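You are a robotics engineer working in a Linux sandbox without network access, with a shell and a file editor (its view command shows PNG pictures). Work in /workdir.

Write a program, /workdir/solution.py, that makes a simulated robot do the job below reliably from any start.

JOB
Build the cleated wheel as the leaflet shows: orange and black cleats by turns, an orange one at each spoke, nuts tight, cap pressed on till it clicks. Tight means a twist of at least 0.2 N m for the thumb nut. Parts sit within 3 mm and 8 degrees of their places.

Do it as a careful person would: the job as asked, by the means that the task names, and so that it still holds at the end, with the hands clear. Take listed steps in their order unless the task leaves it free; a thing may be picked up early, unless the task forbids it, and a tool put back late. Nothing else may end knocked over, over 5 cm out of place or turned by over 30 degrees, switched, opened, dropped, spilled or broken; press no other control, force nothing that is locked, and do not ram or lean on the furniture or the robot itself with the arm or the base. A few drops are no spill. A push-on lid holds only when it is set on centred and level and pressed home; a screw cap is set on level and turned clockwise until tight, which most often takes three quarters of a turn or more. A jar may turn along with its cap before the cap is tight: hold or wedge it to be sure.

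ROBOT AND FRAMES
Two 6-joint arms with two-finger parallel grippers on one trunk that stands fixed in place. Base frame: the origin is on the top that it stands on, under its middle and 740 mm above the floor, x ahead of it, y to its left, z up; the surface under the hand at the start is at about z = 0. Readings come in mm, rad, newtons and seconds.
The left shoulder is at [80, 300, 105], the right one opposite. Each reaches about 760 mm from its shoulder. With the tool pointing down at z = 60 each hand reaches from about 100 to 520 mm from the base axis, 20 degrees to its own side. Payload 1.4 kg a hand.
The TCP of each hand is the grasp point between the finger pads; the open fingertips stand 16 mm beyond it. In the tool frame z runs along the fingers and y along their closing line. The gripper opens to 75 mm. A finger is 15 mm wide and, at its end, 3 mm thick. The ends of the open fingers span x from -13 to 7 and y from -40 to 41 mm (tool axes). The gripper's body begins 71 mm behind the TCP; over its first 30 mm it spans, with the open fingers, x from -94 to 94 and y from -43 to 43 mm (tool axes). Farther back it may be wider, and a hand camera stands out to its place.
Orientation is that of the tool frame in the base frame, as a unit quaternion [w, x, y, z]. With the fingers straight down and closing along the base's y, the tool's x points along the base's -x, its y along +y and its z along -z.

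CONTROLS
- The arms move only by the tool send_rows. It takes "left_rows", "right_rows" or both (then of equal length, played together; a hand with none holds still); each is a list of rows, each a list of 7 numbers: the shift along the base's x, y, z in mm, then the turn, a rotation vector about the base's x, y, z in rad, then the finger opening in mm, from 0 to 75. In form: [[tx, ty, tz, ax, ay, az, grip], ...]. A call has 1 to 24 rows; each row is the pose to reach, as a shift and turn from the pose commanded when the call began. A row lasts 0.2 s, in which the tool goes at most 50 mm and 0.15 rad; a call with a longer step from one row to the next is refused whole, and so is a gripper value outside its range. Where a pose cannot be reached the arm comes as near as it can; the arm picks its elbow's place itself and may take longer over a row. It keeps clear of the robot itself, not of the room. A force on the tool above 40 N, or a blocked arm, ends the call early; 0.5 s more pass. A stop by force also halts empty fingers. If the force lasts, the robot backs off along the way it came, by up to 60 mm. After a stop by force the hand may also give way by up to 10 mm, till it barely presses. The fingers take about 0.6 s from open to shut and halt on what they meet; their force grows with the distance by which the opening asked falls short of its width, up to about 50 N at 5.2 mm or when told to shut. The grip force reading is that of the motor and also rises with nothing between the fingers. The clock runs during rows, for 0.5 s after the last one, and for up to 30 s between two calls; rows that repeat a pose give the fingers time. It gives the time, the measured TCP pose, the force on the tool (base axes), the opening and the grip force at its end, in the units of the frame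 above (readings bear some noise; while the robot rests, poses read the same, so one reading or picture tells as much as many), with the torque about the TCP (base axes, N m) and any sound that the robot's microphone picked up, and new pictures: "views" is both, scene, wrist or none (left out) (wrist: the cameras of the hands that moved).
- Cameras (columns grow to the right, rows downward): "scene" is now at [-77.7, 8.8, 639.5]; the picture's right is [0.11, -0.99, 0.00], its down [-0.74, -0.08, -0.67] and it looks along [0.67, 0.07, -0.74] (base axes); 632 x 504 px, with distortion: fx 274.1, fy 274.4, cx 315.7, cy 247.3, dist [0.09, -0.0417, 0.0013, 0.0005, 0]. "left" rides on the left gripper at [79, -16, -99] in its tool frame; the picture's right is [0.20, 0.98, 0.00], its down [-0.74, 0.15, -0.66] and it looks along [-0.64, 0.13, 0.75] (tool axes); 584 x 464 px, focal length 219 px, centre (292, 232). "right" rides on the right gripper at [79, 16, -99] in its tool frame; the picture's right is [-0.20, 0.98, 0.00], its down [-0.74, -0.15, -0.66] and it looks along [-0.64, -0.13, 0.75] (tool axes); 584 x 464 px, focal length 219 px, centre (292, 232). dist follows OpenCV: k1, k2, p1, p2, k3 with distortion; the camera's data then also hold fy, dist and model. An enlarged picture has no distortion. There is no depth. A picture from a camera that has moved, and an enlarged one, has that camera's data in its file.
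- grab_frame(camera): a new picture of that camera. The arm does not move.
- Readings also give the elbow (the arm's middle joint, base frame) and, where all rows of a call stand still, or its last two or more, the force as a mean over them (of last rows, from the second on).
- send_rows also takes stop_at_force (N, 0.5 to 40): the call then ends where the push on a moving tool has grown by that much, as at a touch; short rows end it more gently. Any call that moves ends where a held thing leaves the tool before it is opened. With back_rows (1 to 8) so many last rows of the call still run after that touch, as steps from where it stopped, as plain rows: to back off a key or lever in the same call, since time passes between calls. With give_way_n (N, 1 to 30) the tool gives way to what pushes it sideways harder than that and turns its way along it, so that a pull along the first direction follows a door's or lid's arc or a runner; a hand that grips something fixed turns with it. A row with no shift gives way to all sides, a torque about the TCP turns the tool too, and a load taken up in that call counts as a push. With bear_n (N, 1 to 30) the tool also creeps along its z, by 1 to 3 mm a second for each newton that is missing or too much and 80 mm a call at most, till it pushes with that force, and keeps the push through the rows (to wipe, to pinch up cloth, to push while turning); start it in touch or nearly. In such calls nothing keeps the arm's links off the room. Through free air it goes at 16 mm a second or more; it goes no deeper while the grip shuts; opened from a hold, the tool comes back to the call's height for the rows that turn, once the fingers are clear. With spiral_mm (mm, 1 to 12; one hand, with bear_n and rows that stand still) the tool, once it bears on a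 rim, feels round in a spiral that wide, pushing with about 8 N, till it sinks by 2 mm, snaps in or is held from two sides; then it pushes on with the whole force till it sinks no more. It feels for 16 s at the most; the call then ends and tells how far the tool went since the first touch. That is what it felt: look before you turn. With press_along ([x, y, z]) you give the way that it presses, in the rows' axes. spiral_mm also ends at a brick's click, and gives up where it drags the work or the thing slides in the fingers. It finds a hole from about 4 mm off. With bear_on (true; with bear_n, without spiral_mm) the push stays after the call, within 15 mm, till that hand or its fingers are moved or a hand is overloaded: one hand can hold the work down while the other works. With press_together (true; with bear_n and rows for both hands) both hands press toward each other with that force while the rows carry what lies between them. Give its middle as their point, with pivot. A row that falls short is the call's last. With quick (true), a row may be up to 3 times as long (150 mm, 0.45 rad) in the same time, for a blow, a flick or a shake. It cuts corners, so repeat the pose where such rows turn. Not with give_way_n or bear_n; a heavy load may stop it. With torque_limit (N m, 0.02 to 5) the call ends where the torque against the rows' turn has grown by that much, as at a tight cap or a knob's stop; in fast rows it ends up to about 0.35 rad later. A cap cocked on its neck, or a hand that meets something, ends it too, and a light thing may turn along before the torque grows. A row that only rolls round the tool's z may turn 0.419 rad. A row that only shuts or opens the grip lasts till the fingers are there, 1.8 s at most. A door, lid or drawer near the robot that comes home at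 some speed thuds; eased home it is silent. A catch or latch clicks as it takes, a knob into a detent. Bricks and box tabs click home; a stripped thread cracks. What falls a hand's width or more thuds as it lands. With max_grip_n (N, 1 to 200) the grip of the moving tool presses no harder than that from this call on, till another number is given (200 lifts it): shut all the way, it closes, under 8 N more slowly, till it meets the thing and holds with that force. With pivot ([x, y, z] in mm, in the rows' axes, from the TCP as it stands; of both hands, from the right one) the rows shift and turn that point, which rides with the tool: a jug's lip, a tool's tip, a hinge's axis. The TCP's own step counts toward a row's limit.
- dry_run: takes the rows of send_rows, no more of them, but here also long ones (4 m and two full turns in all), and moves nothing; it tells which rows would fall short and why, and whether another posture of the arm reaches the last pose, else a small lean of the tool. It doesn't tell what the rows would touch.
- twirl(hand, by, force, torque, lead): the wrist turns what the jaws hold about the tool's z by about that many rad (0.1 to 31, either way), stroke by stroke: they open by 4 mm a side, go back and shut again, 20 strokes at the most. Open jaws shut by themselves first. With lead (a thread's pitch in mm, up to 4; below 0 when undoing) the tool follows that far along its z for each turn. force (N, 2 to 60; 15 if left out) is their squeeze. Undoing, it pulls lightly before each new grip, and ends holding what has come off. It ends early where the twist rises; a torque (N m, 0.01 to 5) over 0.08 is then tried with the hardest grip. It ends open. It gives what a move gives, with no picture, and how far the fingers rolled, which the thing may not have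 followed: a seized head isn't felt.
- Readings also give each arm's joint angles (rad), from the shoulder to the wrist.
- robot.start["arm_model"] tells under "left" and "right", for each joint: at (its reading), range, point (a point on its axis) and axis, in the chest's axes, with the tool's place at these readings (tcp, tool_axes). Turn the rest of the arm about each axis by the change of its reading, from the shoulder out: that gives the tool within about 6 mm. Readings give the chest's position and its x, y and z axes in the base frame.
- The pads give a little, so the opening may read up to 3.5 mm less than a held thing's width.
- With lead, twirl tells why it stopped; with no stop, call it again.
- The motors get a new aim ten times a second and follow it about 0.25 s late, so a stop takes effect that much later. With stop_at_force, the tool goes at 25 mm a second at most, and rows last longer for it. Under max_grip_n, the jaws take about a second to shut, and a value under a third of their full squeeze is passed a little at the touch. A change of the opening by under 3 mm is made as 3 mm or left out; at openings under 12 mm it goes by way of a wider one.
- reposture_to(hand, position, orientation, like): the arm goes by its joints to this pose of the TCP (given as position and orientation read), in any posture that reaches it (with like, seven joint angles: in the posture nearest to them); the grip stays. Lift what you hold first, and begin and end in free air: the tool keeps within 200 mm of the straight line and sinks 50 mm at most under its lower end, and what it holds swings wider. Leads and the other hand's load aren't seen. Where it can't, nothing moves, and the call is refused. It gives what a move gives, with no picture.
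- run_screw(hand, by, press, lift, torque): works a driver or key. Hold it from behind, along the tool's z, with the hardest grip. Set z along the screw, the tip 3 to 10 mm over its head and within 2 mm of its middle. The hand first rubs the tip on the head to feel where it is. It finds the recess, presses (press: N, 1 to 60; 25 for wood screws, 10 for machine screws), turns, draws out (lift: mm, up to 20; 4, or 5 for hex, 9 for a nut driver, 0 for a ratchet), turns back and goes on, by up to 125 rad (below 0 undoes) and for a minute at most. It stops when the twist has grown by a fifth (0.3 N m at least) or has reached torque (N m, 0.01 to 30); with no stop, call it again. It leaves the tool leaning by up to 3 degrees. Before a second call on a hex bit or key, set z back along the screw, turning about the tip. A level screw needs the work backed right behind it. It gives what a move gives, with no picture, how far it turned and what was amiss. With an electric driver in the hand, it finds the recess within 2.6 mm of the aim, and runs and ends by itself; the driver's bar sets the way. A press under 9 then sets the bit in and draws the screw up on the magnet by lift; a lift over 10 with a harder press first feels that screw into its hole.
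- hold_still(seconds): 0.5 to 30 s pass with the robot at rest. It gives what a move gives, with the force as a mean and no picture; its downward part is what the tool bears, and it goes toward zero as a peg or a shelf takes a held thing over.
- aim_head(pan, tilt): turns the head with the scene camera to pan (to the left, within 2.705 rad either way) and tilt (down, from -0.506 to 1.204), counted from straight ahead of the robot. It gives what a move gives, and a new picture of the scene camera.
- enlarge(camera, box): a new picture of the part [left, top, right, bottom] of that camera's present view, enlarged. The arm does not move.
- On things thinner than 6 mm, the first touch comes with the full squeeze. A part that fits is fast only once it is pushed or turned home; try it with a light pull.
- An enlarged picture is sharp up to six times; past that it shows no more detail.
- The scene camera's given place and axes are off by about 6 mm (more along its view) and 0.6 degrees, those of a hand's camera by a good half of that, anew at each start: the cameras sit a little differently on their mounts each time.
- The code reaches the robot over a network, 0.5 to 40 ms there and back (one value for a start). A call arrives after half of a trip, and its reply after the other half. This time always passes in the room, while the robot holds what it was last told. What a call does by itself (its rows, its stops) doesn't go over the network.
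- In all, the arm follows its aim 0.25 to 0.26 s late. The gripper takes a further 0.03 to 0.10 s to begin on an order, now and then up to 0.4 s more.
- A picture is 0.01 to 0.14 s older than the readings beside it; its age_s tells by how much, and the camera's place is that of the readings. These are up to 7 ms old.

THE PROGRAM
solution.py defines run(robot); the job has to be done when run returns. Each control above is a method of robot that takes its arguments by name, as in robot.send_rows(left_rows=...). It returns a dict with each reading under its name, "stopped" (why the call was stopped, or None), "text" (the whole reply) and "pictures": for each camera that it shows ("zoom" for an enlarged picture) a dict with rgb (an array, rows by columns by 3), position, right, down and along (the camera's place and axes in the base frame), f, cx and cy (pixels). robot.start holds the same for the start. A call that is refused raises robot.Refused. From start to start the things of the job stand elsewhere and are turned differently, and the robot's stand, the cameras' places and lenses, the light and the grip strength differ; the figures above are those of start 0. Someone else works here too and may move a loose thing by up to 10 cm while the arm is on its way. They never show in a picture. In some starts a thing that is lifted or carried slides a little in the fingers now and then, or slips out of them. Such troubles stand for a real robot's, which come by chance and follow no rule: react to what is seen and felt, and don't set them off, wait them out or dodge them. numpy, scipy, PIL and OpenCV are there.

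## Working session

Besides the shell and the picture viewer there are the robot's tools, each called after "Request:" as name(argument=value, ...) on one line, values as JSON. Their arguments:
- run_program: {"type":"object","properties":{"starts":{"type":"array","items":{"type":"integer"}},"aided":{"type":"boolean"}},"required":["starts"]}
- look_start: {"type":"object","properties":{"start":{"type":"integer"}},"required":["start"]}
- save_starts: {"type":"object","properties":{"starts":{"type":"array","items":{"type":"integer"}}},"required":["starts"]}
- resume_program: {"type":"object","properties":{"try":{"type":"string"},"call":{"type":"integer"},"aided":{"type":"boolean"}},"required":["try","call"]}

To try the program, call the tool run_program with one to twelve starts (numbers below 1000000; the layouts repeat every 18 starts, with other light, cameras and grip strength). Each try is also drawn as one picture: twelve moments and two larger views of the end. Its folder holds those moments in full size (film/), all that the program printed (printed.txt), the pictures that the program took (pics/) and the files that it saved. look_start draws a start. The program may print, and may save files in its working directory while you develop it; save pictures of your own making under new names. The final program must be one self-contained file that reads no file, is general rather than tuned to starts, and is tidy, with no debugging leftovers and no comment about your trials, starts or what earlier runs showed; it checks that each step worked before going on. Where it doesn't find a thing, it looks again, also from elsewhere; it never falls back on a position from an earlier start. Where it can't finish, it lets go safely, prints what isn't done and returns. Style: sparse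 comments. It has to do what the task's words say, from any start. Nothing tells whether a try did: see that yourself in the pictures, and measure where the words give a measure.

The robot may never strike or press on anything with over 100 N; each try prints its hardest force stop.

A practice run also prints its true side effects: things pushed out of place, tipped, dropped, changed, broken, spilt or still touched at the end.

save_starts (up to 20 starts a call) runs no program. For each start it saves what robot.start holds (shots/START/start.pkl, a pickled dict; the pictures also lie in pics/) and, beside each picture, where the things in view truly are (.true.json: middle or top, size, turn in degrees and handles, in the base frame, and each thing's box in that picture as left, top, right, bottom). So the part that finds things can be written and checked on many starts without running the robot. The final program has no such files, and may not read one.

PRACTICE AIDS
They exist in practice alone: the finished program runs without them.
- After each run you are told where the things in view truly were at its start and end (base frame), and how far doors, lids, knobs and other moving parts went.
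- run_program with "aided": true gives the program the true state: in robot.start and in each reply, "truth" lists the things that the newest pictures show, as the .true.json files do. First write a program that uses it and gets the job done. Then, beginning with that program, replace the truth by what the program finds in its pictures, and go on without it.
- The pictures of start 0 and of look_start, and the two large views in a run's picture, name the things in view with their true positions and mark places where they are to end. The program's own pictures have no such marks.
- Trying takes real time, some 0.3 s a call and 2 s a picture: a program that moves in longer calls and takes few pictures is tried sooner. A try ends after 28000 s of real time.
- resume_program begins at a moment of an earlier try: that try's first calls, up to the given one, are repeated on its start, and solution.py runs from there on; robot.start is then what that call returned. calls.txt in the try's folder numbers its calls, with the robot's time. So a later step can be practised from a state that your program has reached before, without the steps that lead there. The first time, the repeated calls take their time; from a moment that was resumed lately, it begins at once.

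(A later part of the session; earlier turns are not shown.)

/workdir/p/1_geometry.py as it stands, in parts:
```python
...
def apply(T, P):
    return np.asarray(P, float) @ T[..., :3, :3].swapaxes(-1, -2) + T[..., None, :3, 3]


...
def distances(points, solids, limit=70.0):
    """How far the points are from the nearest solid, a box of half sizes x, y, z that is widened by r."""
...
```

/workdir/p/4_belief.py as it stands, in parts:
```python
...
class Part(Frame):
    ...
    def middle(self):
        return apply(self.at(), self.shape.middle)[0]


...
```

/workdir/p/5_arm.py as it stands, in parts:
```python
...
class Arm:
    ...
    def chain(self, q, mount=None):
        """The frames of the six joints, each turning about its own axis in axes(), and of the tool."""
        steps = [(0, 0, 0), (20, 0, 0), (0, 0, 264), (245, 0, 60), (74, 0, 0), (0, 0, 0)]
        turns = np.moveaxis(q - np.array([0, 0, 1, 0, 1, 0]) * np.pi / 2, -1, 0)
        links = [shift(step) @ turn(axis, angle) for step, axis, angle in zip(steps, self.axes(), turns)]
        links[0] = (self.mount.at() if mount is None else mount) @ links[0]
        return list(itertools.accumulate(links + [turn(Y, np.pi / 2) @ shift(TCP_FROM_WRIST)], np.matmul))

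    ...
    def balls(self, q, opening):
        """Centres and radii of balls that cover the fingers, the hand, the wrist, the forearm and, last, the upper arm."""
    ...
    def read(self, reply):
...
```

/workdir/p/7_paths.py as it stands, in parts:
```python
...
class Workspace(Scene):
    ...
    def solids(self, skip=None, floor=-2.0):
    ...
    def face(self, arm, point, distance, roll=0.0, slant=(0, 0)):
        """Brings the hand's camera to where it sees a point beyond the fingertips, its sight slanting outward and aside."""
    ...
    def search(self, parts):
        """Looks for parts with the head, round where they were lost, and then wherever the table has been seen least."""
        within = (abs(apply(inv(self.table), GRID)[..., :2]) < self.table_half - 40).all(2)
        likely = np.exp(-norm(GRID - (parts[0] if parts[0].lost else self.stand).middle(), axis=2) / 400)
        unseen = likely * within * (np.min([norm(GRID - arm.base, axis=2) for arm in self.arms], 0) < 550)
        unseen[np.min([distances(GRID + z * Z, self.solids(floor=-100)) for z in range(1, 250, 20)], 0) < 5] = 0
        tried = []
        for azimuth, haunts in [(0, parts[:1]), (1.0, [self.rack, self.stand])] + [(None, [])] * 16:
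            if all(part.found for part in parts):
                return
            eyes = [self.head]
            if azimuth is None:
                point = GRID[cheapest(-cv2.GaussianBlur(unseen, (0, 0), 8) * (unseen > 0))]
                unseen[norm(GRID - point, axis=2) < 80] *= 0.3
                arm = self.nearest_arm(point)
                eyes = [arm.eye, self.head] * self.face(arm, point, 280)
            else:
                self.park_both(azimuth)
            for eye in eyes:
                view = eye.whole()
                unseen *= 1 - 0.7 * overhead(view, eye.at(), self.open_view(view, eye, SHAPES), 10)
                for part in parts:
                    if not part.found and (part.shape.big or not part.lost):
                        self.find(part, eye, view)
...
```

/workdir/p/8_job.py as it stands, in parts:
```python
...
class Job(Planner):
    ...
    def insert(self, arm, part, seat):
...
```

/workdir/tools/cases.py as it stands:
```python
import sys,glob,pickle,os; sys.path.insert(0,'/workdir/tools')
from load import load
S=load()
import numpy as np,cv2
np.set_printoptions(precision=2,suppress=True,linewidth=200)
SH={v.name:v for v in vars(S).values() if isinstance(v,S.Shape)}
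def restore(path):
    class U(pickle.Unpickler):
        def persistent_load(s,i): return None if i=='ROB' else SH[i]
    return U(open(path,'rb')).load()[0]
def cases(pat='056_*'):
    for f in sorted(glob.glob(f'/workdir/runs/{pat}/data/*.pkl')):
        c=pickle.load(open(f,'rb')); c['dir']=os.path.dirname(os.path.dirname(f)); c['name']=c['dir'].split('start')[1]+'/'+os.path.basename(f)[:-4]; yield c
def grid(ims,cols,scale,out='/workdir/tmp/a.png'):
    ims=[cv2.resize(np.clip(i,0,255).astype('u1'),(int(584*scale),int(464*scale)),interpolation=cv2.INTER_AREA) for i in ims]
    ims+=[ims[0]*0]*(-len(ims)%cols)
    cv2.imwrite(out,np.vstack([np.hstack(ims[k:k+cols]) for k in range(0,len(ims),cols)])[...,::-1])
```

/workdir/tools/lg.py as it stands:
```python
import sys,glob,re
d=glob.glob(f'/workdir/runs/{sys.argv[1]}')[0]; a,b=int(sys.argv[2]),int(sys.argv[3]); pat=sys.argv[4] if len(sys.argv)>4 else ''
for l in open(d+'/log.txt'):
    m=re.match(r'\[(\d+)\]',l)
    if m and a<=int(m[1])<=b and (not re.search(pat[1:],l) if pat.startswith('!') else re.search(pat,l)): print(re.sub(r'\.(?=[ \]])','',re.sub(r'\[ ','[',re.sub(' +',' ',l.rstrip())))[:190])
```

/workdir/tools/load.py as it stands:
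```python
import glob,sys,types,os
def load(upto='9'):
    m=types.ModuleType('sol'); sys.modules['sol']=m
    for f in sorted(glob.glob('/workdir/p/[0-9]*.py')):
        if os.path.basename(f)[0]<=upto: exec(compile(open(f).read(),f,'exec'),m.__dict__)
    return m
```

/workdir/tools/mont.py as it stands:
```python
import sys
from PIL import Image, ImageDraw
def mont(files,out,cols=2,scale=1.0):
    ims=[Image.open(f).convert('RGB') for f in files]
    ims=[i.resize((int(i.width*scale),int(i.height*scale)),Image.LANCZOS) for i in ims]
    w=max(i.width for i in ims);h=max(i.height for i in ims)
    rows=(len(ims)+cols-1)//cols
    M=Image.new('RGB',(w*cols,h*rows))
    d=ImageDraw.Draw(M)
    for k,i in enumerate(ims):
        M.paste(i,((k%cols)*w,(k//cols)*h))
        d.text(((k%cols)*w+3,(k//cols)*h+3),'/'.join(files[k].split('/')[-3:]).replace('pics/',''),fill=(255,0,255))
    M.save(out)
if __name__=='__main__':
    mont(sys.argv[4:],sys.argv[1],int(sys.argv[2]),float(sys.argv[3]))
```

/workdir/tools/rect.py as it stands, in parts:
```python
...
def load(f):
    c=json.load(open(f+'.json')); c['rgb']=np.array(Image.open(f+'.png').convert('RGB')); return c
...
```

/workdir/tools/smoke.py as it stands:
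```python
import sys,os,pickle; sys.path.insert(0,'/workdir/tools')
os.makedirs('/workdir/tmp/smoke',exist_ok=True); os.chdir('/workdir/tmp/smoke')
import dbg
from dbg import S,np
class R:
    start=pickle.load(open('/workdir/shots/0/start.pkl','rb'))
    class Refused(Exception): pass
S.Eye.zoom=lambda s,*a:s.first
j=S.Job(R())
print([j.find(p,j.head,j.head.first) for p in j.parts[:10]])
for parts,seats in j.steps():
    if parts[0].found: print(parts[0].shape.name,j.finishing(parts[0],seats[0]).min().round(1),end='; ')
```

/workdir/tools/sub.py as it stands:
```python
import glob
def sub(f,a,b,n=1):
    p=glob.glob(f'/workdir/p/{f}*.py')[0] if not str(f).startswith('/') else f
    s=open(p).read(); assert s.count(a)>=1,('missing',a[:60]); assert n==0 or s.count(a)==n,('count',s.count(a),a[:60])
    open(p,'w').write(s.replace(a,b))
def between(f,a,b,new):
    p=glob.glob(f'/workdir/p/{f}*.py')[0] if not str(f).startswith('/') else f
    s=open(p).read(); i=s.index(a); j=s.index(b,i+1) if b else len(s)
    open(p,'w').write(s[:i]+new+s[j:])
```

```bash
cd /workdir; python3 - <<'E'
import sys; sys.path.insert(0,'tools')
from sub import *
sub(7,"""        unseen[np.min([distances(GRID + z * Z, self.solids(floor=-100)) for z in range(1, 250, 20)], 0) < 5] = 0
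""","""        behind, beside, _ = np.moveaxis(apply(inv(self.leaflet.at()), GRID), -1, 0)
        unseen[(behind > 0) & (abs(beside) < 220) & self.leaflet.found] = 0
        unseen[distances(GRID + Z, self.solids(floor=-100)) < 5] = 0
""")
sub(7,"[arm.eye, self.head] * self.face(arm, point, 280)","[arm.eye, self.head] * (self.face(arm, point, 280) or self.face(arm, point, 170))")
E
python3 tools/smoke.py; echo; python3 tools/lg.py 068_start122 117 700 'TROUB|PLAN|LOCATE|HULL|PICK|SETDOWN|SHOVE|CHECK' | cut -c1-150
```

```text
[True, True, True, False, False, True, True, True, True, False]
drum 0.8; thumb nut 0.6; bearing 0.7; cap 0.6; 
[118] TROUBLE the right arm stopped: stopped in row 5 (right hand): the held thing left the tool; the commanded pose is now the measured one
[141] HULL orange cleat 5 [385 -179 14] 61 merit 0.65 sup 0.69 [376 -176 23]
[155] HULL orange cleat 10 [376 -176 23] 51 merit 0.68 sup 0.73 [376 -176 23]
[155] LOCATE orange cleat [385 -179 14] True [376 -176.1 23.3] [-0.02 0.92 -0.38]
[158] PLAN orange cleat 3.44 right 6 140.0 [0 0 50 0 0 20]
[166] PICK 14.0 [2.32 0.82 -0.68] 13.0
[203] CHECKPOINT 203 cpu 38
[206] PLAN orange cleat 1.28 right 3 10.0 [0 0 50 0 0 20]
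[211] TROUBLE the orange cleat is not where it was
[233] HULL orange cleat 5 [440 -108 10] 61 merit 0.68 sup 0.68 [450 -104 6]
[249] HULL orange cleat 10 [450 -104 6] 51 merit 0.71 sup 0.71 [450 -104 6]
[249] LOCATE orange cleat [440 -108 10] True [450 -104 6.3] [-0.87 -0.49 -0.01]
[252] PLAN orange cleat 10.76 right 192 90.0 [0 0 50 0 0 20]
[260] PICK 45.0 [9.12 9.34 9.71] 44.7
[262] SETDOWN [[-0.84, -0.2, 0.5, 219.29], [0.49, 0.11, 0.87, 106.43], [-0.23, 0.97, 0.0, 9.11]]
[275] PLAN orange cleat 5.84 left 70 48.0 [0 0 50 0 0 20]
[278] TROUBLE the orange cleat is not where it was
[299] HULL orange cleat 5 [292 184 10] 61 merit 0.67 sup 0.66 [290 180 7]
[313] HULL orange cleat 10 [290 180 7] 51 merit 0.69 sup 0.70 [290 180 8]
[313] LOCATE orange cleat [292 184 10] True [289.8 179.8 7.5] [0.51 0.86 -0 ]
[316] PLAN orange cleat 6.18 left 70 48.0 [0 0 50 0 0 20]
[322] TROUBLE something is in the way to the orange cleat
[345] HULL orange cleat 5 [288 180 10] 61 merit 0.68 sup 0.68 [290 180 7]
[359] HULL orange cleat 10 [290 180 7] 51 merit 0.71 sup 0.71 [290 180 8]
[359] LOCATE orange cleat [288 180 10] True [289.9 179.9 7.6] [-0.51 -0.86 -0 ]
[362] PLAN orange cleat 7.11 left 70 132.0 [0 0 50 0 0 20]
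[368] TROUBLE something is in the way to the orange cleat
[391] HULL orange cleat 5 [288 180 10] 61 merit 0.67 sup 0.67 [290 180 8]
[405] HULL orange cleat 10 [290 180 8] 51 merit 0.70 sup 0.70 [290 180 8]
[405] LOCATE orange cleat [288 180 10] True [289.8 180 7.6] [0.51 0.86 -0 ]
[408] PLAN orange cleat 8.14 left 70 48.0 [0 0 50 0 0 20]
[414] TROUBLE something is in the way to the orange cleat
[437] HULL orange cleat 5 [288 180 10] 61 merit 0.68 sup 0.68 [290 180 7]
[451] HULL orange cleat 10 [290 180 7] 51 merit 0.71 sup 0.71 [290 180 8]
[451] LOCATE orange cleat [288 180 10] True [289.9 180 7.5] [-0.51 -0.86 -0 ]
[454] PLAN orange cleat -3.75 left 143 90.0 [0 0 50 0 0 20]
[454] SHOVE [-60 0 0] 61.0 [[0.0, 1.0, 0.0, 279.81], [1.0, -0.0, 0.0, 179.99], [0.0, 0.0, -1.0, 22.53]]
[462] TROUBLE the orange cleat cannot be gripped where it lies
[484] HULL orange cleat 5 [244 172 10] 61 merit 0.64 sup 0.64 [246 178 7]
[498] HULL orange cleat 10 [246 178 7] 51 merit 0.67 sup 0.67 [246 178 7]
[498] LOCATE orange cleat [244 172 10] True [246 178.4 7.4] [-0.01 1 0 ]
[501] PLAN orange cleat 5.68 left 70 48.0 [0 0 50 0 0 20]
[509] TROUBLE something is in the way to the orange cleat
[532] HULL orange cleat 5 [244 172 10] 61 merit 0.64 sup 0.65 [246 178 7]
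[546] HULL orange cleat 10 [246 178 7] 51 merit 0.68 sup 0.68 [246 178 7]
[546] LOCATE orange cleat [244 172 10] True [246 178.2 7.3] [-0.01 1 0.01]
[549] PLAN orange cleat 6.55 left 70 48.0 [0 0 50 0 0 20]
[557] TROUBLE something is in the way to the orange cleat
[580] HULL orange cleat 5 [244 172 10] 61 merit 0.66 sup 0.66 [246 178 7]
[594] HULL orange cleat 10 [246 178 7] 51 merit 0.68 sup 0.68 [246 178 7]
[594] LOCATE orange cleat [244 172 10] True [246 178.2 7.2] [-0.01 1 0.01]
[597] PLAN orange cleat 7.57 left 70 48.0 [0 0 50 0 0 20]
[605] TROUBLE something is in the way to the orange cleat
[628] HULL orange cleat 5 [244 172 10] 61 merit 0.65 sup 0.65 [246 178 7]
[642] HULL orange cleat 10 [246 178 7] 51 merit 0.67 sup 0.68 [246 178 7]
[642] LOCATE orange cleat [244 172 10] True [246.2 178.2 7.3] [-0.01 1 0 ]
[645] PLAN orange cleat 8.57 left 49 48.0 [0 0 50 0 0 20]
[653] PICK 25.0 [72 72 72] 23.8
[655] SETDOWN [[-0.5, -0.87, 0.0, 226.25], [0.87, -0.5, 0.0, 121.17], [0.0, 0.0, 1.0, 0.0]]
[670] PLAN orange cleat 1.33 right 3 10.0 [0 0 50 0 0 20]
[680] PICK 14.0 [72 72 72] 12.4
```

```bash
cd /workdir; python3 tools/lg.py 068_start122 316 323 '!HULL' | cut -c1-170; python3 tools/lg.py 068_start122 503 510 '!HULL' | cut -c1-170; python3 tools/lg.py 068_start122 647 654 '!HULL' | cut -c1-170
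```

```text
[316] PLAN orange cleat 6.18 left 70 48.0 [0 0 50 0 0 20]
[318] move left 2 [300 198 66] err [1.2 -1.9 0 ] [10 7 -13 7 6 8] F [-0.5 0.1 1 ]
[319] match#166 left orange cleat sup 0.78 col 1.00 n 153 chi 0.6 [0.6 -1.3 -1.3 30.3 8.5 -8 ]
[319] match#167 left orange cleat loose sup 0.78 col 1.00 n 153 chi 0.5 [0.6 -1.2 -1.3 32.2 7.4 -6.4]
[320] move left 4 [300 197 35] err [0.5 -0.1 1.2] [3 -3 -6 7 7 7] F [-0.3 -0.5 -0.3]
[321] match#168 left orange cleat sup 0.77 col 0.99 n 153 chi 3.2 [0.5 -1.1 1 20.2 8.9 -1.7]
[321] match#169 left orange cleat loose sup 0.77 col 0.99 n 153 chi 0.4 [0.5 -1.1 1.1 17.6 9.8 -1.3]
[322] move left 3 [300 198 14] err [1.9 -0.9 14.2] [0 -29 -20 49 -6 8] F [0.7 -0.8 10 ]
[322] TROUBLE something is in the way to the orange cleat
[323] grip left (np.float64(48.9),) 48.8 0.0
[505] move left 3 [246 199 66] err [0.1 -3 -2.3] [22 15 -7 -2 9 20] F [-0.6 0.9 0.9]
[506] match#182 left orange cleat sup 0.76 col 1.00 n 153 chi 1.8 [2.3 -1 -2.1 28.3 -1.3 14 ]
[506] match#183 left orange cleat loose sup 0.76 col 1.00 n 153 chi 0.5 [2.3 -1 -2.1 28.9 -2.5 13.5]
[507] move left 3 [245 198 35] err [0 -0.3 -0.5] [10 4 -11 12 14 7] F [0.5 -0.7 0.7]
[508] match#184 left orange cleat sup 0.76 col 1.00 n 153 chi 1.3 [0.3 -1.6 0.5 17.7 5.7 2 ]
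[508] match#185 left orange cleat loose sup 0.77 col 1.00 n 153 chi 0.4 [0.3 -1.6 0.5 17.7 6.2 2.5]
[509] move left 3 [245 198 14] err [2.7 -0.3 12.7] [-0 -34 -30 71 -7 14] F [-1.6 4.3 20.5]
[509] TROUBLE something is in the way to the orange cleat
[510] grip left (np.float64(48.5),) 48.6 0.0
[647] move left 2 [246 199 66] err [-1.7 0.4 -1.1] [-1 20 -12 21 -1 -8] F [0.3 -1 -0.1]
[648] match#194 left orange cleat sup 0.79 col 1.00 n 135 chi 1.4 [0.6 -2.6 -4.5 19.7 -4.9 23.6]
[648] match#195 left orange cleat loose sup 0.79 col 1.00 n 135 chi 1.1 [0.6 -2.7 -4.7 20.6 -5.3 24 ]
[649] move left 3 [246 199 35] err [0.6 0.5 -1.5] [-5 16 -5 4 -4 -14] F [-0.7 0.2 0.6]
[650] match#196 left orange cleat sup 0.75 col 1.00 n 132 chi 1.9 [0.1 -1.6 -5.3 -2.3 -3 7.9]
[650] match#197 left orange cleat loose sup 0.75 col 1.00 n 132 chi 0.8 [0.1 -1.6 -5.5 -1.1 -3.6 7.3]
[651] move left 2 [246 199 15] err [-0.6 0.7 1.5] [-7 10 -14 24 -5 -5] F [-1.9 5.5 9 ]
[652] match#198 left orange cleat sup 0.74 col 0.99 n 136 chi 1.6 [0.1 -1.3 -4 -6.1 -4.3 10.8]
[653] grip left (0,) 23.8 60.0
[653] PICK 25.0 [72 72 72] 23.8
[654] move left 7 [248 200 77] err [0.1 0.2 -0.8] [-2 6 -1 3 -2 -9] F [-0.7 -0.6 -1 ]
```

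```bash
cd /workdir; python3 tools/lg.py 068_start123 1222 1232 '!HULL' | cut -c1-150; python3 tools/lg.py 068_start123 1435 1662 'TROUB|PLAN|LOCATE|PICK|SETDOWN|SHOVE|CHECK|SINK|PECK|miss|SEATED|snap' | cut -c1-130; python3 tools/lg.py 068_start124 1000 1170 'TROUB|SEATED|PECK|CHECK' | cut -c1-130
```

```text
[1223] move right 1 [275 -75 114] err [-3.4 0.2 3.8] [0 -12 0 10 -13 4] F [0.3 -0.1 27.7]
[1223] SINK 24 -3.0 [0.3 -0.1 27.7] 7
[1225] move right 1 [275 -75 112] err [-1.1 -3.3 5.6] [-3 -18 -4 13 7 -19] F [0.4 -0.2 26.4]
[1225] SINK 24 -3.4 [0.4 -0.2 26.4] 6
[1227] move right 1 [275 -75 111] err [-1.7 -3 5.2] [-1 -12 -10 22 7 -6] F [0.7 -2.4 31.3]
[1227] SINK 27 -4.2 [0.7 -2.4 31.3] 6
[1229] send_rows ['stopped in row 3 (right hand): the force on the tool passed its limit at 40 N (the readings are from after the stop); the commanded
[1230] TROUBLE the right arm stopped: stopped in row 3 (right hand): the force on the tool passed its limit at 40 N (the readings are from after the s
[1231] grip right (np.float64(33.8),) 33.9 0.0
[1232] move right 5 [274 -72 172] err [-0.1 -0.6 -0.9] [-1 3 0 2 0 -2] F [0.1 -0.9 -0.7]
[1436] SINK 18 4.9 [0 0.5 17.5] 5
[1438] SINK 21 1.6 [1.4 -1.2 22 ] 5
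[1440] SINK 21 -5.8 [0 -1.4 18.7] 5
[1442] SINK 21 -5.9 [0.4 -0.6 20.1] 5
[1444] SINK 21 -5.4 [-0.1 -1.2 17.3] 4
[1446] SINK 21 -14.5 [1.6 -2.9 15.9] 3
[1448] SINK 21 -15.9 [2.7 -1.2 16.6] 3
[1453] miss [18.13 17.78 -11.35 67.67 -77.28 279.51]
[1463] TROUBLE the cap is not in its place
[1498] LOCATE cap [335 -92 60] True [299 -90.9 98.2] [0.63 -0.78 0 ]
[1501] PLAN cap 9.93 right 41 120.0 [0 0 50 0 0 20]
[1515] PICK 26.0 [1.88 0.92 0.02] 24.9
[1517] SETDOWN [[0.0, -0.87, 0.5, 216.0], [0.0, 0.5, 0.87, 125.07], [-1.0, 0.0, 0.0, 12.82]]
[1531] PLAN cap 4.39 left 6 45.0 [0 0 50 0 0 20]
[1537] TROUBLE something is in the way to the cap
[1574] LOCATE cap [216 136 10] True [217.8 134.5 14.2] [0.51 0.86 0.01]
[1577] PLAN cap 4.77 left 8 52.0 [0 0 50 0 0 20]
[1586] PICK 26.0 [72 72 72] 24.8
[1593] miss [-2.28 4.74 33.48 -14.01 -16.1 -3.75]
[1604] miss [-2.46 3.33 22.61 -32.57 5.56 -9.96]
[1607] miss [-1.07 1.53 17.67 -8.3 -11.53 -2.2 ]
[1618] miss [-0.33 0.84 17.2 -16.73 -23.03 -9.41]
[1629] miss [0.4 0.95 15.39 -11.55 -16.41 -4.1 ]
[1640] miss [0.06 0.19 15.4 -10.43 -8.25 -8.57]
[1641] PECK [-0.69 1.12 7.38 15.68 -12.82 -4.13]
[1642] SINK 0 6.1 [-0.3 1.5 0 ] 8
[1643] SINK 3 0.8 [-0.4 1.7 3.4] 8
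[1644] SINK 3 0.5 [-2 0.3 4 ] 8
[1645] SINK 6 -1.2 [0.2 0.4 8 ] 8
[1646] SINK 9 -1.8 [0.1 0.7 9.9] 8
[1647] SINK 12 -2.3 [-1.5 2.3 12.3] 8
[1648] send_rows ['heard: snap'] None
[1648] SINK 15 -4.3 [-1.1 1.6 16.4] 8
[1652] miss [0.16 0.09 0.35 12.15 -1.58 -6.54]
[1657] SEATED [-0.06 -0.02 -0.06 -0.41 0.18 0 ]
[1657] CHECKPOINT 1657 cpu 171
[1036] SEATED [0.1 -0.36 10.75 1.17 0.22 0.01]
[1076] SEATED [0.1 -0.4 10.74 1.34 0.37 0.02]
[1115] SEATED [0.07 -0.45 10.79 1.57 0.73 0.03]
[1115] TROUBLE the bearing does not go home
[1120] SEATED [0.05 -0.48 10.9 1.82 1.05 0.03]
[1168] SEATED [0.14 -0.37 0.07 1.73 1.07 0.03]
[1168] CHECKPOINT 1168 cpu 71
```

```bash
cd /workdir; python3 - <<'E'
import sys; sys.path.insert(0,'/workdir/tools')
from cases import *
job=restore(sorted(glob.glob('/workdir/runs/068_start122/ck/7*.pkl'))[0])
rows=pickle.load(open('runs/068_start122/rows.pkl','rb'))
a=job.arms[0]
for r in rows:
    if r[0] in (322,368,414,509,557,605,651):
        q=r[4]; F=a.chain(q); T=F[-1]; c,rad=a.balls(q,39); z=c[:,2]-rad
        print(r[0],'tcp',T[:3,3].round(),'axes z',T[2,:3].round(2),'low',[(int(i),z[i].round(1).item()) for i in np.argsort(z)[:3]],'hand',z[28:37].min().round(1),'cam',z[41].round(1),'F',r[9],'M',r[10],'lever(tool)',(T[:3,:3].T@np.cross(r[9],r[10])*1000/(r[9]@r[9])).round())
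E
cd runs/068_start122; python3 ../../tools/mont.py ../../tmp/a.jpg 3 0.7 ov/168.jpg ov/184.jpg ov/196.jpg
```

```text
322 tcp [302. 197.  28.] axes z [ 0.7  -0.01 -0.72] low [(4, 12.7), (1, 13.0), (18, 13.0)] hand 18.3 cam 132.3 F [ 0.7 -0.8 10. ] M [ 1.04 -0.23 -0.26] lever(tool) [-69.  31. -77.]
368 tcp [299. 197.  26.] axes z [ 0.68 -0.01 -0.73] low [(1, 10.6), (4, 10.7), (15, 11.0)] hand 18.5 cam 130.3 F [ 1.2 -0.3  8.9] M [ 0.97 -0.2  -0.22] lever(tool) [-77.  37. -73.]
414 tcp [299. 197.  25.] axes z [ 0.69 -0.01 -0.73] low [(4, 10.5), (1, 10.5), (18, 10.8)] hand 17.8 cam 130.1 F [ 0.2 -1.8  8.3] M [ 0.86 -0.19 -0.18] lever(tool) [-57.  27. -83.]
509 tcp [247. 199.  26.] axes z [ 0.69  0.   -0.72] low [(18, 11.6), (4, 11.7), (15, 11.8)] hand 18.1 cam 131.1 F [-1.6  4.3 20.5] M [ 2.23  0.21 -0.03] lever(tool) [-90.   8. -56.]
557 tcp [247. 198.  26.] axes z [ 0.69  0.   -0.72] low [(18, 11.6), (4, 11.7), (15, 11.7)] hand 18.7 cam 131.1 F [-2.1  4.2 21.7] M [2.34 0.1  0.12] lever(tool) [-89.   2. -57.]
605 tcp [248. 199.  27.] axes z [ 0.69 -0.   -0.72] low [(4, 12.1), (18, 12.1), (1, 12.2)] hand 18.8 cam 131.6 F [-2.6  4.6 21.9] M [ 2.53  0.28 -0.12] lever(tool) [-95.  12. -58.]
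651 tcp [246. 200.  17.] axes z [-0.68 -0.02 -0.73] low [(0, 1.6), (14, 2.3), (1, 6.3)] hand 71.1 cam 7.0 F [-1.9  5.5  9. ] M [ 0.06 -0.16  0.11] lever(tool) [ 5. 18. -4.]
```

View /workdir/tmp/a.jpg

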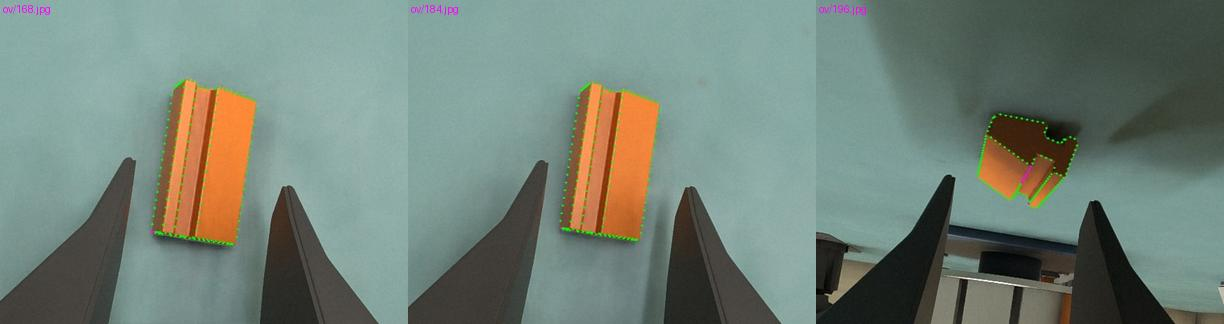

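```bash
cd /workdir; python3 - <<'E'
import sys; sys.path.insert(0,'/workdir/tools')
from cases import *
job=restore(sorted(glob.glob('/workdir/runs/068_start122/ck/7*.pkl'))[0]); print('cap',job.cap.middle())
out=[]
for d in sorted(glob.glob('runs/05[3-9]*')+glob.glob('runs/06*')):
    try:
        job=restore(sorted(glob.glob(d+'/ck/*.pkl'))[-1]); rows=pickle.load(open(d+'/rows.pkl','rb'))
    except Exception as e: continue
    for r in rows:
        a=job.arms[r[1]=='right']; T=a.chain(r[4])[-1]
        if T[2,0]>0.4:
            z=S.apply(T,[(-94,0,-54)])[0,2]
            if z<16: out.append((z.round(1),d[5:],r[0],T[2,:].round(2),r[9][2],(T[:3,:3].T@r[10])[1].round(2)))
for o in sorted(out,key=lambda o:o[0])[:45]: print(*o)
E
```

```text
cap [388.62 121.93   8.  ]
-2.1 055_start16 223 [ 0.82  0.01 -0.57 44.1 ] 8.6 -1.01
-2.1 058_start20 1153 [ 0.81  0.   -0.59 41.69] 5.5 -0.62
-1.6 058_start23 1532 [ 0.74  0.   -0.67 31.89] 5.1 -0.65
-1.5 058_start16 1188 [ 0.74 -0.01 -0.67 32.34] 4.0 -0.43
-1.4 058_start16 1220 [ 0.7   0.   -0.71 26.13] 8.6 -0.97
-1.0 055_start16 2640 [ 0.73 -0.   -0.68 30.65] 11.3 -1.19
-0.8 058_start20 998 [ 0.82 -0.01 -0.58 44.7 ] 8.1 -0.86
-0.7 066_start19 570 [ 0.69  0.02 -0.72 25.56] 4.3 -0.47
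-0.7 068_start123 1537 [ 0.75  0.01 -0.66 34.22] 14.1 -1.6
-0.6 055_start16 2628 [ 0.73  0.01 -0.68 30.92] 5.7 -0.53
-0.2 061_start117 301 [ 0.58 -0.02 -0.81 10.69] 3.0 -0.04
-0.2 068_start122 414 [ 0.69 -0.01 -0.73 25.21] 8.3 -0.84
-0.1 058_start20 490 [ 0.68  0.   -0.73 24.52] 5.7 -0.82
0.1 058_start23 505 [ 0.75 -0.   -0.66 34.59] 17.2 -1.95
0.1 068_start122 509 [ 0.69  0.   -0.72 26.33] 20.5 -2.23
0.4 055_start15 1685 [ 0.79 -0.   -0.62 40.8 ] 0.9 -0.03
0.5 068_start122 322 [ 0.7  -0.01 -0.71 27.58] 10.0 -1.01
0.5 068_start122 368 [ 0.68 -0.01 -0.73 25.37] 8.9 -0.93
0.6 055_start23 524 [ 0.8 -0.  -0.6 43. ] 4.2 -0.5
0.6 058_start23 1530 [ 0.73  0.01 -0.68 32.97] -0.9 -0.05
0.6 068_start122 557 [ 0.69  0.   -0.72 26.28] 21.7 -2.34
0.7 068_start122 605 [ 0.69 -0.   -0.72 26.74] 21.9 -2.53
1.0 055_start16 272 [ 0.61 -0.01 -0.8  14.89] 3.1 -0.07
1.3 058_start23 503 [ 0.73 -0.01 -0.69 32.64] 6.7 -0.75
1.7 058_start20 642 [ 0.6   0.03 -0.8  15.5 ] 2.1 -0.05
2.1 055_start23 337 [ 0.59 -0.01 -0.81 14.37] 3.3 -0.07
2.7 055_start16 696 [ 0.61 -0.04 -0.79 16.99] 2.2 0.02
3.6 058_start16 387 [ 0.6   0.04 -0.8  16.53] 0.3 -0.01
3.9 055_start16 2626 [ 0.71  0.   -0.7  32.63] 0.8 0.03
4.1 058_start16 739 [ 0.6  -0.02 -0.8  17.2 ] 3.2 0.0
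5.4 053_start13 1310 [ 0.6  -0.03 -0.8  18.45] 0.3 -0.01
5.4 058_start20 349 [ 0.59 -0.   -0.81 16.65] 0.8 -0.03
5.5 053_start13 983 [ 0.59 -0.02 -0.81 16.86] 0.1 0.0
5.5 055_start16 221 [ 0.82 -0.   -0.58 51.08] -1.0 -0.04
5.5 057_start16 320 [ 0.6   0.03 -0.8  18.63] 2.0 -0.06
6.0 057_start23 221 [ 0.59  0.01 -0.81 17.38] 5.1 -0.09
6.1 057_start20 778 [ 0.59 -0.01 -0.81 17.41] 3.2 -0.07
6.1 058_start16 915 [ 0.59  0.01 -0.81 18.06] -0.2 -0.01
6.2 068_start123 1535 [ 0.75  0.02 -0.66 41.54] -0.1 -0.0
6.4 055_start19 595 [ 0.58  0.   -0.81 17.05] 2.7 -0.04
6.5 059_start105 1084 [ 0.58  0.   -0.81 17.16] 3.5 -0.03
6.6 063_start112 878 [ 0.67  0.03 -0.75 28.93] 1.4 -0.05
6.7 057_start20 234 [ 0.58 -0.01 -0.82 17.04] 4.5 -0.06
6.7 058_start20 996 [ 0.82 -0.01 -0.58 52.07] 0.4 -0.04
6.7 059_start105 897 [ 0.58  0.1  -0.81 17.4 ] 3.1 -0.07
```

```bash
cd /workdir; python3 tools/lg.py 068_start123 1280 1436 'TROUB|PLAN|LOCATE|PICK|SETDOWN|SHOVE|CHECK|SINK|PECK|miss|SEATED|snap|RIM' | cut -c1-100 | sed -E 's/SINK //' | paste - - ; python3 tools/lg.py 068_start123 1320 1420 'match.* cap sup' | cut -c1-100
```

```text
[1281] PICK 26.0 [72 72 72] 24.8	[1288] miss [0.86 3.29 34.32 9.3 -9.04 -4.76]
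[1296] miss [0.61 1.72 19.13 1.56 -11.17 -11.94]	[1300] miss [1.03 2.28 16.84 4.64 -9.36 -7.69]
[1311] miss [1.9 3.1 14.91 10.66 -15.85 -7.5 ]	[1322] miss [0.14 2.86 16.75 21.61 -26.33 -5.54]
[1333] miss [0.92 2.83 14.95 11.44 -22.68 -6.35]	[1343] PECK [0.35 2.82 8.15 13.09 -17.15 -1.97]
[1344] 0 8.5 [-0.1 0.4 1.2] 8	[1345] 3 7.8 [0.2 -0.1 6.4] 8
[1346] 6 7.3 [-0.8 -0.1 7.9] 8	[1347] 9 7.1 [-0.6 2.1 9.6] 8
[1348] 12 6.2 [0 0.9 13 ] 8	[1349] 15 5.7 [0.9 0.8 17.3] 8
[1350] 18 5.0 [-0.9 0.3 20.2] 8	[1352] 12 6.4 [-0.6 2 15.3] 7
[1354] 15 6.3 [-1.1 1 17.7] 7	[1356] 18 4.5 [0.5 0.4 20.1] 7
[1358] 18 4.8 [-0.8 0.7 20.6] 6	[1360] 18 5.4 [-0.5 1.9 20.5] 5
[1362] 18 5.1 [-0.3 0.3 19.5] 4	[1364] 18 5.5 [-0.2 0.6 17.4] 3
[1366] 21 4.1 [0.2 0.6 20.4] 3	[1368] 21 2.7 [0.3 -0.7 22.9] 2
[1369] 21 3.0 [0.9 -0.6 19.1] 1	[1373] miss [4.56 8.94 9.4 -2.59 9.61 3.69]
[1373] RIM [4.59 8.99 9.33 -2.74 9.37 -0.51]	[1377] miss [-0.42 4.38 13.45 3.12 -5.99 -124.32]
[1388] miss [-1.24 1.37 12.47 12.55 3.51 0.38]	[1399] miss [0.6 2.32 15.52 10.84 -2.43 -10.58]
[1410] miss [0.88 1 13.25 1.94 -6.42 7.78]	[1419] PECK [2.91 2.64 8.43 16.57 -24.07 -4.43]
[1420] 0 8.7 [0 1.4 -0.1] 8	[1421] 3 7.9 [0.7 0 6.2] 8
[1422] 6 7.4 [-0.1 0.3 8.4] 8	[1423] 9 6.9 [0.7 0 12.1] 8
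[1424] 12 6.1 [0 0.3 14.7] 8	[1425] 15 5.6 [0.2 0.9 16.7] 8
[1426] 18 4.7 [0.1 0.5 19.7] 8	[1428] 12 6.4 [0.7 0.4 13 ] 7
[1430] 15 5.0 [0 0.8 16.6] 7	[1432] 18 4.5 [0.8 2.3 20.8] 7
[1434] 18 4.5 [0 0.2 19.6] 6	[1436] 18 4.9 [0 0.5 17.5] 5
```

```bash
cd /workdir; python3 tools/lg.py 068_start123 1270 1343 'PLAN|move|match.* cap loose' | cut -c1-130; sed -n 1300,1312p runs/068_start123/calls.txt | tr '\n' ' '; python3 - <<'E'
import pickle,numpy as np
np.set_printoptions(precision=3,suppress=True)
for r in pickle.load(open('/workdir/runs/068_start123/rows.pkl','rb')):
    if r[0] in (1297,1301,1312,1343): print(r[0],r[6],r[7])
E
```

```text
[1270] match#762 left cap loose sup 0.58 col 1.00 n 116 chi 0.2 [1.6 0.3 -1.4 0.1 -0.2 0.9]
[1271] move left 3 [389 228 19] err [3.5 -0.1 2.5] [-1 -0 -9 -2 2 -1] F [1.1 0 0.3]
[1282] move left 7 [392 227 82] err [2.8 -1 1.1] [1 -0 -1 -11 -2 -5] F [0.1 0 -1 ]
[1283] match#765 left cap loose sup 0.43 col 0.97 n 114 chi 0.9 [4 -0.1 -2 11.7 -14.9 -1.3]
[1285] move left 2 [275 -75 162] err [3.1 -0.8 4.4] [-6 1 -16 3 -3 -9] F [-0.6 1.2 -1 ]
[1287] match#768 left cap loose sup 0.46 col 0.81 n 116 chi 0.5 [2.5 1.8 -2.3 -2.6 -1.2 -1 ]
[1289] move left 2 [275 -75 152] err [2.9 -0.2 -0.8] [-6 -5 13 -18 -4 -10] F [-0.5 1.1 -0.6]
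[1296] match#772 left cap loose sup 0.45 col 0.81 n 116 chi 0.4 [1.8 1.4 -1.8 -4.8 4.5 0.1]
[1297] move left 1 [275 -75 147] err [2.4 -0.6 2.1] [-6 -2 -3 -5 -8 -11] F [0.2 0.1 -0.1]
[1299] match#775 left cap loose sup 0.42 col 0.81 n 116 chi 0.4 [2.1 1.5 -1.9 -2.8 2.6 -1.4]
[1301] move left 1 [275 -74 146] err [1.4 1.3 0.3] [-5 2 -5 7 -3 -10] F [0.3 -0.3 2 ]
[1311] match#779 left cap loose sup 0.44 col 0.81 n 115 chi 0.4 [2 1.6 -1.9 -1 4.3 -1.5]
[1312] move left 1 [275 -74 147] err [2.4 -0.1 1.1] [-4 -7 8 -13 -1 -9] F [-0.7 0.2 -0.5]
[1322] match#782 left cap loose sup 0.42 col 0.81 n 115 chi 0.4 [2 1.7 -1.9 2.4 4.7 -4.8]
[1323] move left 1 [275 -74 147] err [1.4 -1.6 3.3] [-4 0 -11 0 -10 -9] F [0.1 0.2 0.6]
[1333] match#785 left cap loose sup 0.41 col 0.81 n 115 chi 0.4 [1.9 1.6 -1.8 2.9 6.6 -19.6]
[1334] move left 1 [275 -74 147] err [2.3 0.5 2.8] [-6 1 -11 7 -4 -7] F [-0.6 1.5 -0.9]
[1343] move left 2 [275 -74 130] err [2.5 0 10.6] [-5 -12 -20 11 -0 -7] F [0.2 0.3 4.3]
1300 1340.4 s enlarge 1301 1341.6 s send_rows 1302 1342.4 s send_rows 1303 1343.1 s send_rows 1304 1343.8 s send_rows 1305 1344.6 s send_rows 1306 1345.3 s send_rows 1307 1346.0 s send_rows 1308 1346.8 s send_rows 1309 1347.5 s send_rows 1310 1347.5 s enlarge 1311 1347.7 s enlarge 1312 1348.9 s send_rows 1297 [ 1.044  0.401  1.238  1.056  1.56  -0.002] [-0.001 -0.008  0.009  0.008 -0.003  0.008]
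1301 [ 1.043  0.405  1.24   1.064  1.562 -0.001] [-0.    -0.008  0.01   0.008 -0.002  0.009]
1312 [ 1.044  0.396  1.252  1.044  1.564 -0.002] [ 0.    -0.008  0.01   0.008 -0.001  0.01 ]
1343 [1.045 0.379 1.306 0.996 1.564 0.003] [ 0.002 -0.008  0.012  0.008  0.001  0.013]
```

```bash
cd /workdir; python3 - <<'E'
import pickle,numpy as np,glob,re
np.set_printoptions(precision=0,suppress=True,linewidth=200)
for d in sorted(glob.glob('runs/06[78]*')+glob.glob('runs/061*')):
    rows=pickle.load(open(d+'/rows.pkl','rb')); s=d[-3:]+' '
    for name in('left','right'):
        R=[r for r in rows if r[1]==name and r[8]]
        if len(R)<20: continue
        way=np.array([r[3][-1]-(r[3][-2] if len(r[3])>1 else r[2]) for r in R]); e=np.array([r[3][-1]-r[4]+r[7] for r in R])
        f=[]
        for j in range(6):
            k=abs(way[:,j])>0.01; A=np.c_[np.sign(way[k,j]),np.ones(k.sum())]
            f.append(np.linalg.lstsq(A,e[k,j].clip(-.05,.05),rcond=None)[0][0]*1e3)
        s+=f'{len(R):4d} '+' '.join(f'{v:4.1f}' for v in f)+' | '
    calls=[l.split()[3] for l in open(d+'/calls.txt')]
    runs=[len(m) for m in re.findall('s+',''.join('s' if c=='send_rows' else '.' for c in calls))]
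    print(s,sum(n==9 for n in runs),sum(2<=n<9 for n in runs))
E
```

```text
108   44  1.4  1.6 -0.1  0.1 -6.6 -1.5 |  181 -1.9 -0.1 -0.3  0.2 -2.7  0.4 |  2 86
109   45  1.9  1.0 -2.5  0.3 -9.1 -6.3 |  189 -0.7  0.6 -0.7 -0.7 -3.3 -1.1 |  2 79
110   43  0.5 -2.0 -2.8  0.5 -3.5 -1.9 |  203 -1.3  0.3 -0.9 -1.0 -1.0 -0.2 |  2 96
111   87 -0.1  0.7  3.8  0.1 -3.6 -0.1 |  216 -0.2  0.2  0.0  0.1 -2.5 -0.8 |  14 88
112   31  0.3 -2.9 -0.5 -1.4 -2.9 -3.9 |  154 -0.1 -1.4 -1.3 -0.9 -2.6 -1.9 |  1 70
113   20 -0.2 -1.8 -2.8 -2.5 -6.6 -1.1 |  211 -1.4  1.0 -0.4 -1.2 -2.5 -3.2 |  0 85
114   53 -0.1  0.8 -2.1  1.1 -2.2 -2.1 |  183 -0.7  0.3 -0.6 -1.4 -3.1 -2.4 |  0 85
115   48 -0.4  1.2 -0.3 -0.2 -3.2  0.0 |  194 -1.1 -0.6 -1.4 -1.5 -2.1  0.0 |  1 86
116   51 -0.3 -0.1 -0.7 -0.9  0.2 -1.8 |  202 -1.2 -1.0 -0.3 -1.3 -1.9  1.6 |  10 85
117   37  4.5  2.9  4.0  5.2  3.4 -1.9 |  106 -2.1 -3.9 -1.1 -0.5 -1.3 -0.3 |  2 53
119  213 -0.8  1.3  0.7 -0.7 -2.4  1.2 |  1 87
121  237 -0.9 -4.0 -0.4 -0.4 -2.8 -0.9 |  2 88
130   53  0.1 -1.7 -0.0 -0.6 -5.2 -2.9 |  194 -0.7 -1.2 -0.6 -0.2 -3.3 -1.8 |  2 86
135   27 -1.2  0.5  1.1 -0.1 -2.5 -3.0 |  241 -1.8 -4.6 -0.6 -0.5 -1.2  3.4 |  4 96
118   45 -0.1  0.4 -2.1 -2.1 -3.3 -1.6 |  183  0.7 -0.2 -0.8 -2.1 -2.2 -1.0 |  1 92
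120  0 4
122  171  0.3 -0.9 -0.4  1.6 -4.7 -5.1 |  243 -1.3  0.1 -1.0 -1.7 -1.0 -0.3 |  11 132
123   96  5.0 -2.1 -3.0  1.2 -2.4  3.1 |  221 -1.1 -0.9 -1.0 -1.9 -2.4  0.2 |  16 114
124   52 -0.7 -0.8 -1.1 -0.1 -3.0 -1.4 |  196  0.7 -0.1 -1.3 -0.8 -4.0 -0.4 |  0 98
125   50 -2.3 -1.1 -2.1 -0.9 -3.2 -5.7 |  187 -0.6  0.1  0.1 -0.7 -2.9  0.0 |  1 88
126   39 -1.0 -2.0 -3.6 -1.0 -5.0 -1.0 |  196 -1.2  0.7 -0.2 -0.2 -3.2 -0.1 |  1 84
127   48  0.7  0.3 -3.4 -0.1 -7.4 -6.0 |  192  0.3  0.0 -0.7 -0.5 -3.7 -0.7 |  4 84
128   44 -0.7 -2.3 -2.3  0.1 -6.1 -3.7 |  180 -0.9  0.7 -0.6 -0.5 -2.7 -0.0 |  1 88
129   44 -1.4  1.3 -0.1 -1.5 -2.7 -0.6 |  187 -0.8  0.3 -0.1 -0.3 -3.7 -0.6 |  1 91
```

```bash
cd /workdir; python3 - <<'E'
import glob,re,numpy as np
for nm,i in (('bearing',-3),('cap',-2)):
  o=[]
  for d in sorted(glob.glob('runs/06[178]*')+glob.glob('runs/059*')):
    L=open(d+'/log.txt').read().split('\n')
    ck=[i for i,l in enumerate(L) if 'CHECKPOINT' in l]
    if len(ck)<20: continue
    o.append([round(float(np.hypot(*map(float,re.findall(r'-?\d+\.\d*',l.split('PECK')[1])[:2]))),1) for l in L[ck[i]:ck[i+1]] if 'PECK' in l])
  print(nm,*o)
E
sed -n 1,24p p/2_shapes.py; sed -n 225,258p p/2_shapes.py
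```

```text
bearing [1.0] [0.2] [0.8] [0.9, 0.0] [0.5] [0.6] [0.3] [0.7] [0.7] [1.2] [1.5] [0.8] [0.7] [0.3] [0.1] [0.8] [0.4] [1.2, 2.0] [0.5] [0.8] [0.3] [0.4] [0.9] [0.6] [0.3] [0.6] [0.4] [0.2] [0.7]
cap [0.3] [0.1] [0.3] [0.5] [0.7] [1.4] [0.9] [0.3] [0.8] [0.5] [0.6] [0.5] [0.4] [0.3] [0.7] [0.9] [0.4] [0.7] [0.7] [0.4] [0.6] [0.9] [2.8, 3.9, 1.3] [0.8] [0.5] [0.5] [0.7] [0.2] [0.8]
# ---------------------------------------------------------------- the parts

CELL = 0.25
TIP = 14.5
THIRDS = np.radians([30, 150, 270])
STUDS = polar(48, THIRDS)
POCKETS = lattice((-75, -25, 25, 75), (-50, 0, 50))
DISC_TOP, STUD_TOP, SPINDLE_TOP, WHEEL_RADIUS = 34.0, 100.5, 119.5, 91.0


class Holds:
    """Ways to put the fingers to a part: tool poses in the part's frame, with the width between the pads and a cost."""

    def __init__(self, poses=()):
        self.poses, self.widths, self.costs = np.reshape(poses, (-1, 4, 4)), np.zeros(len(poses)), np.zeros(len(poses))

    def add(self, point, width, yaws, tilts, pad=10.0, edge=0.0, cost=0.0, rolls=(0,)):
        """The point comes to lie between the fingers, pad mm beyond the TCP and edge mm toward the camera."""
        yaw, tilt, roll = lattice(yaws, np.radians(tilts), np.radians(rolls)).T
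        poses = shift(point) @ turn(Z, yaw) @ turn(Y, np.pi - tilt) @ turn(Z, roll) @ shift((-edge, 0, -pad))
        self.poses = np.vstack([self.poses, poses])
        self.widths, self.costs = np.r_[self.widths, 0 * yaw + width], np.r_[self.costs, 0 * yaw + cost]


    faces = unit(np.cross(level(np.diff(outline, axis=0), 0), Z))
    for a, b, face in zip(outline, outline[1:], faces):
        s.fillet((*a, 45), (*b, 45), face, Z, 0.8)
        s.fillet((*a, 0), (*b, 0), face, -Z, 0.8)
    s.pitch = 2.5
    for k in (0, 1, 4, 5, 6, 7, 10, 11):
        s.fillet((*outline[k], 0), (*outline[k], 45), faces[k - 1], faces[k], 0.8)
    s.fill(cv2.erode(s.inside(outline).astype('u1'), None), 0.2, 44.8)
    s.solid(0, 45, half=(5, 7), at=(5, 0))
    s.solid(0, 45, half=(length / 2, 3.5), at=(length / 2, 0))
    s.colours = [(colour, 45, [(2, -3), (2, 3), (7, 0), (13, -3), (13, 3), (length - 3, 0)])]
    s.symmetry = shift(s.middle) @ turn(X, angles(2)) @ shift(-s.middle)
    s.grips.add((10, 0, 37), 14, angles(2), range(-20, 41, 10))
    s.grips.add((length / 2, 0, 37), length, both_ways(np.pi / 2), range(-20, 41, 10), cost=0.25)
    for z, tilts, cost in ((36, (48, 54, 60), 0.5), (24, (75, 90), 0.5), (38, (70, 80, 90, 105), 0.8)):
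        s.grips.add((10, 0, z), 14, angles(2), both_ways(*tilts), pad=11, cost=cost)
        s.grips.add((length / 2, 0, z), length, both_ways(*np.pi / 2 + np.array([0, dip, -dip])), both_ways(*tilts), pad=11, cost=cost)
    s.grips.add((10, 0, 22.5), 45, angles(24), [90], pad=11, cost=0.8, rolls=[90])
    for z, (yaw, tilt) in itertools.product((22.5, 30, 38), ((0, 90), (np.pi, -90))):
        s.grips.add((4.5, 0, z), 12, [yaw], [tilt], pad=11, cost=1.2)
        s.grips.add((10, 0, z), 14, [yaw], [-tilt], pad=13, cost=1.5)
    s.pressed_at((7, 0, 45), 0)
    for attitude in (turn(Y, dip) @ turn(X, np.pi / 2), turn(Y, np.pi / 2), turn(Y, -np.pi / 2)):
        s.lies(attitude)
    return s


def rack_shape():
    s = Shape('cleat holder', 103, 4, (0, 0, 10))
    s.outline(box(99.6, 74.8), 4)
    s.solid(0, 4, half=(100, 75))
    s.fill(s.inside(box(99.6, 74.8)), 0, 3)
    for at in POCKETS:
        outer, inner = box(15.9, 10.9) + at, box(13.5, 8) + at
```

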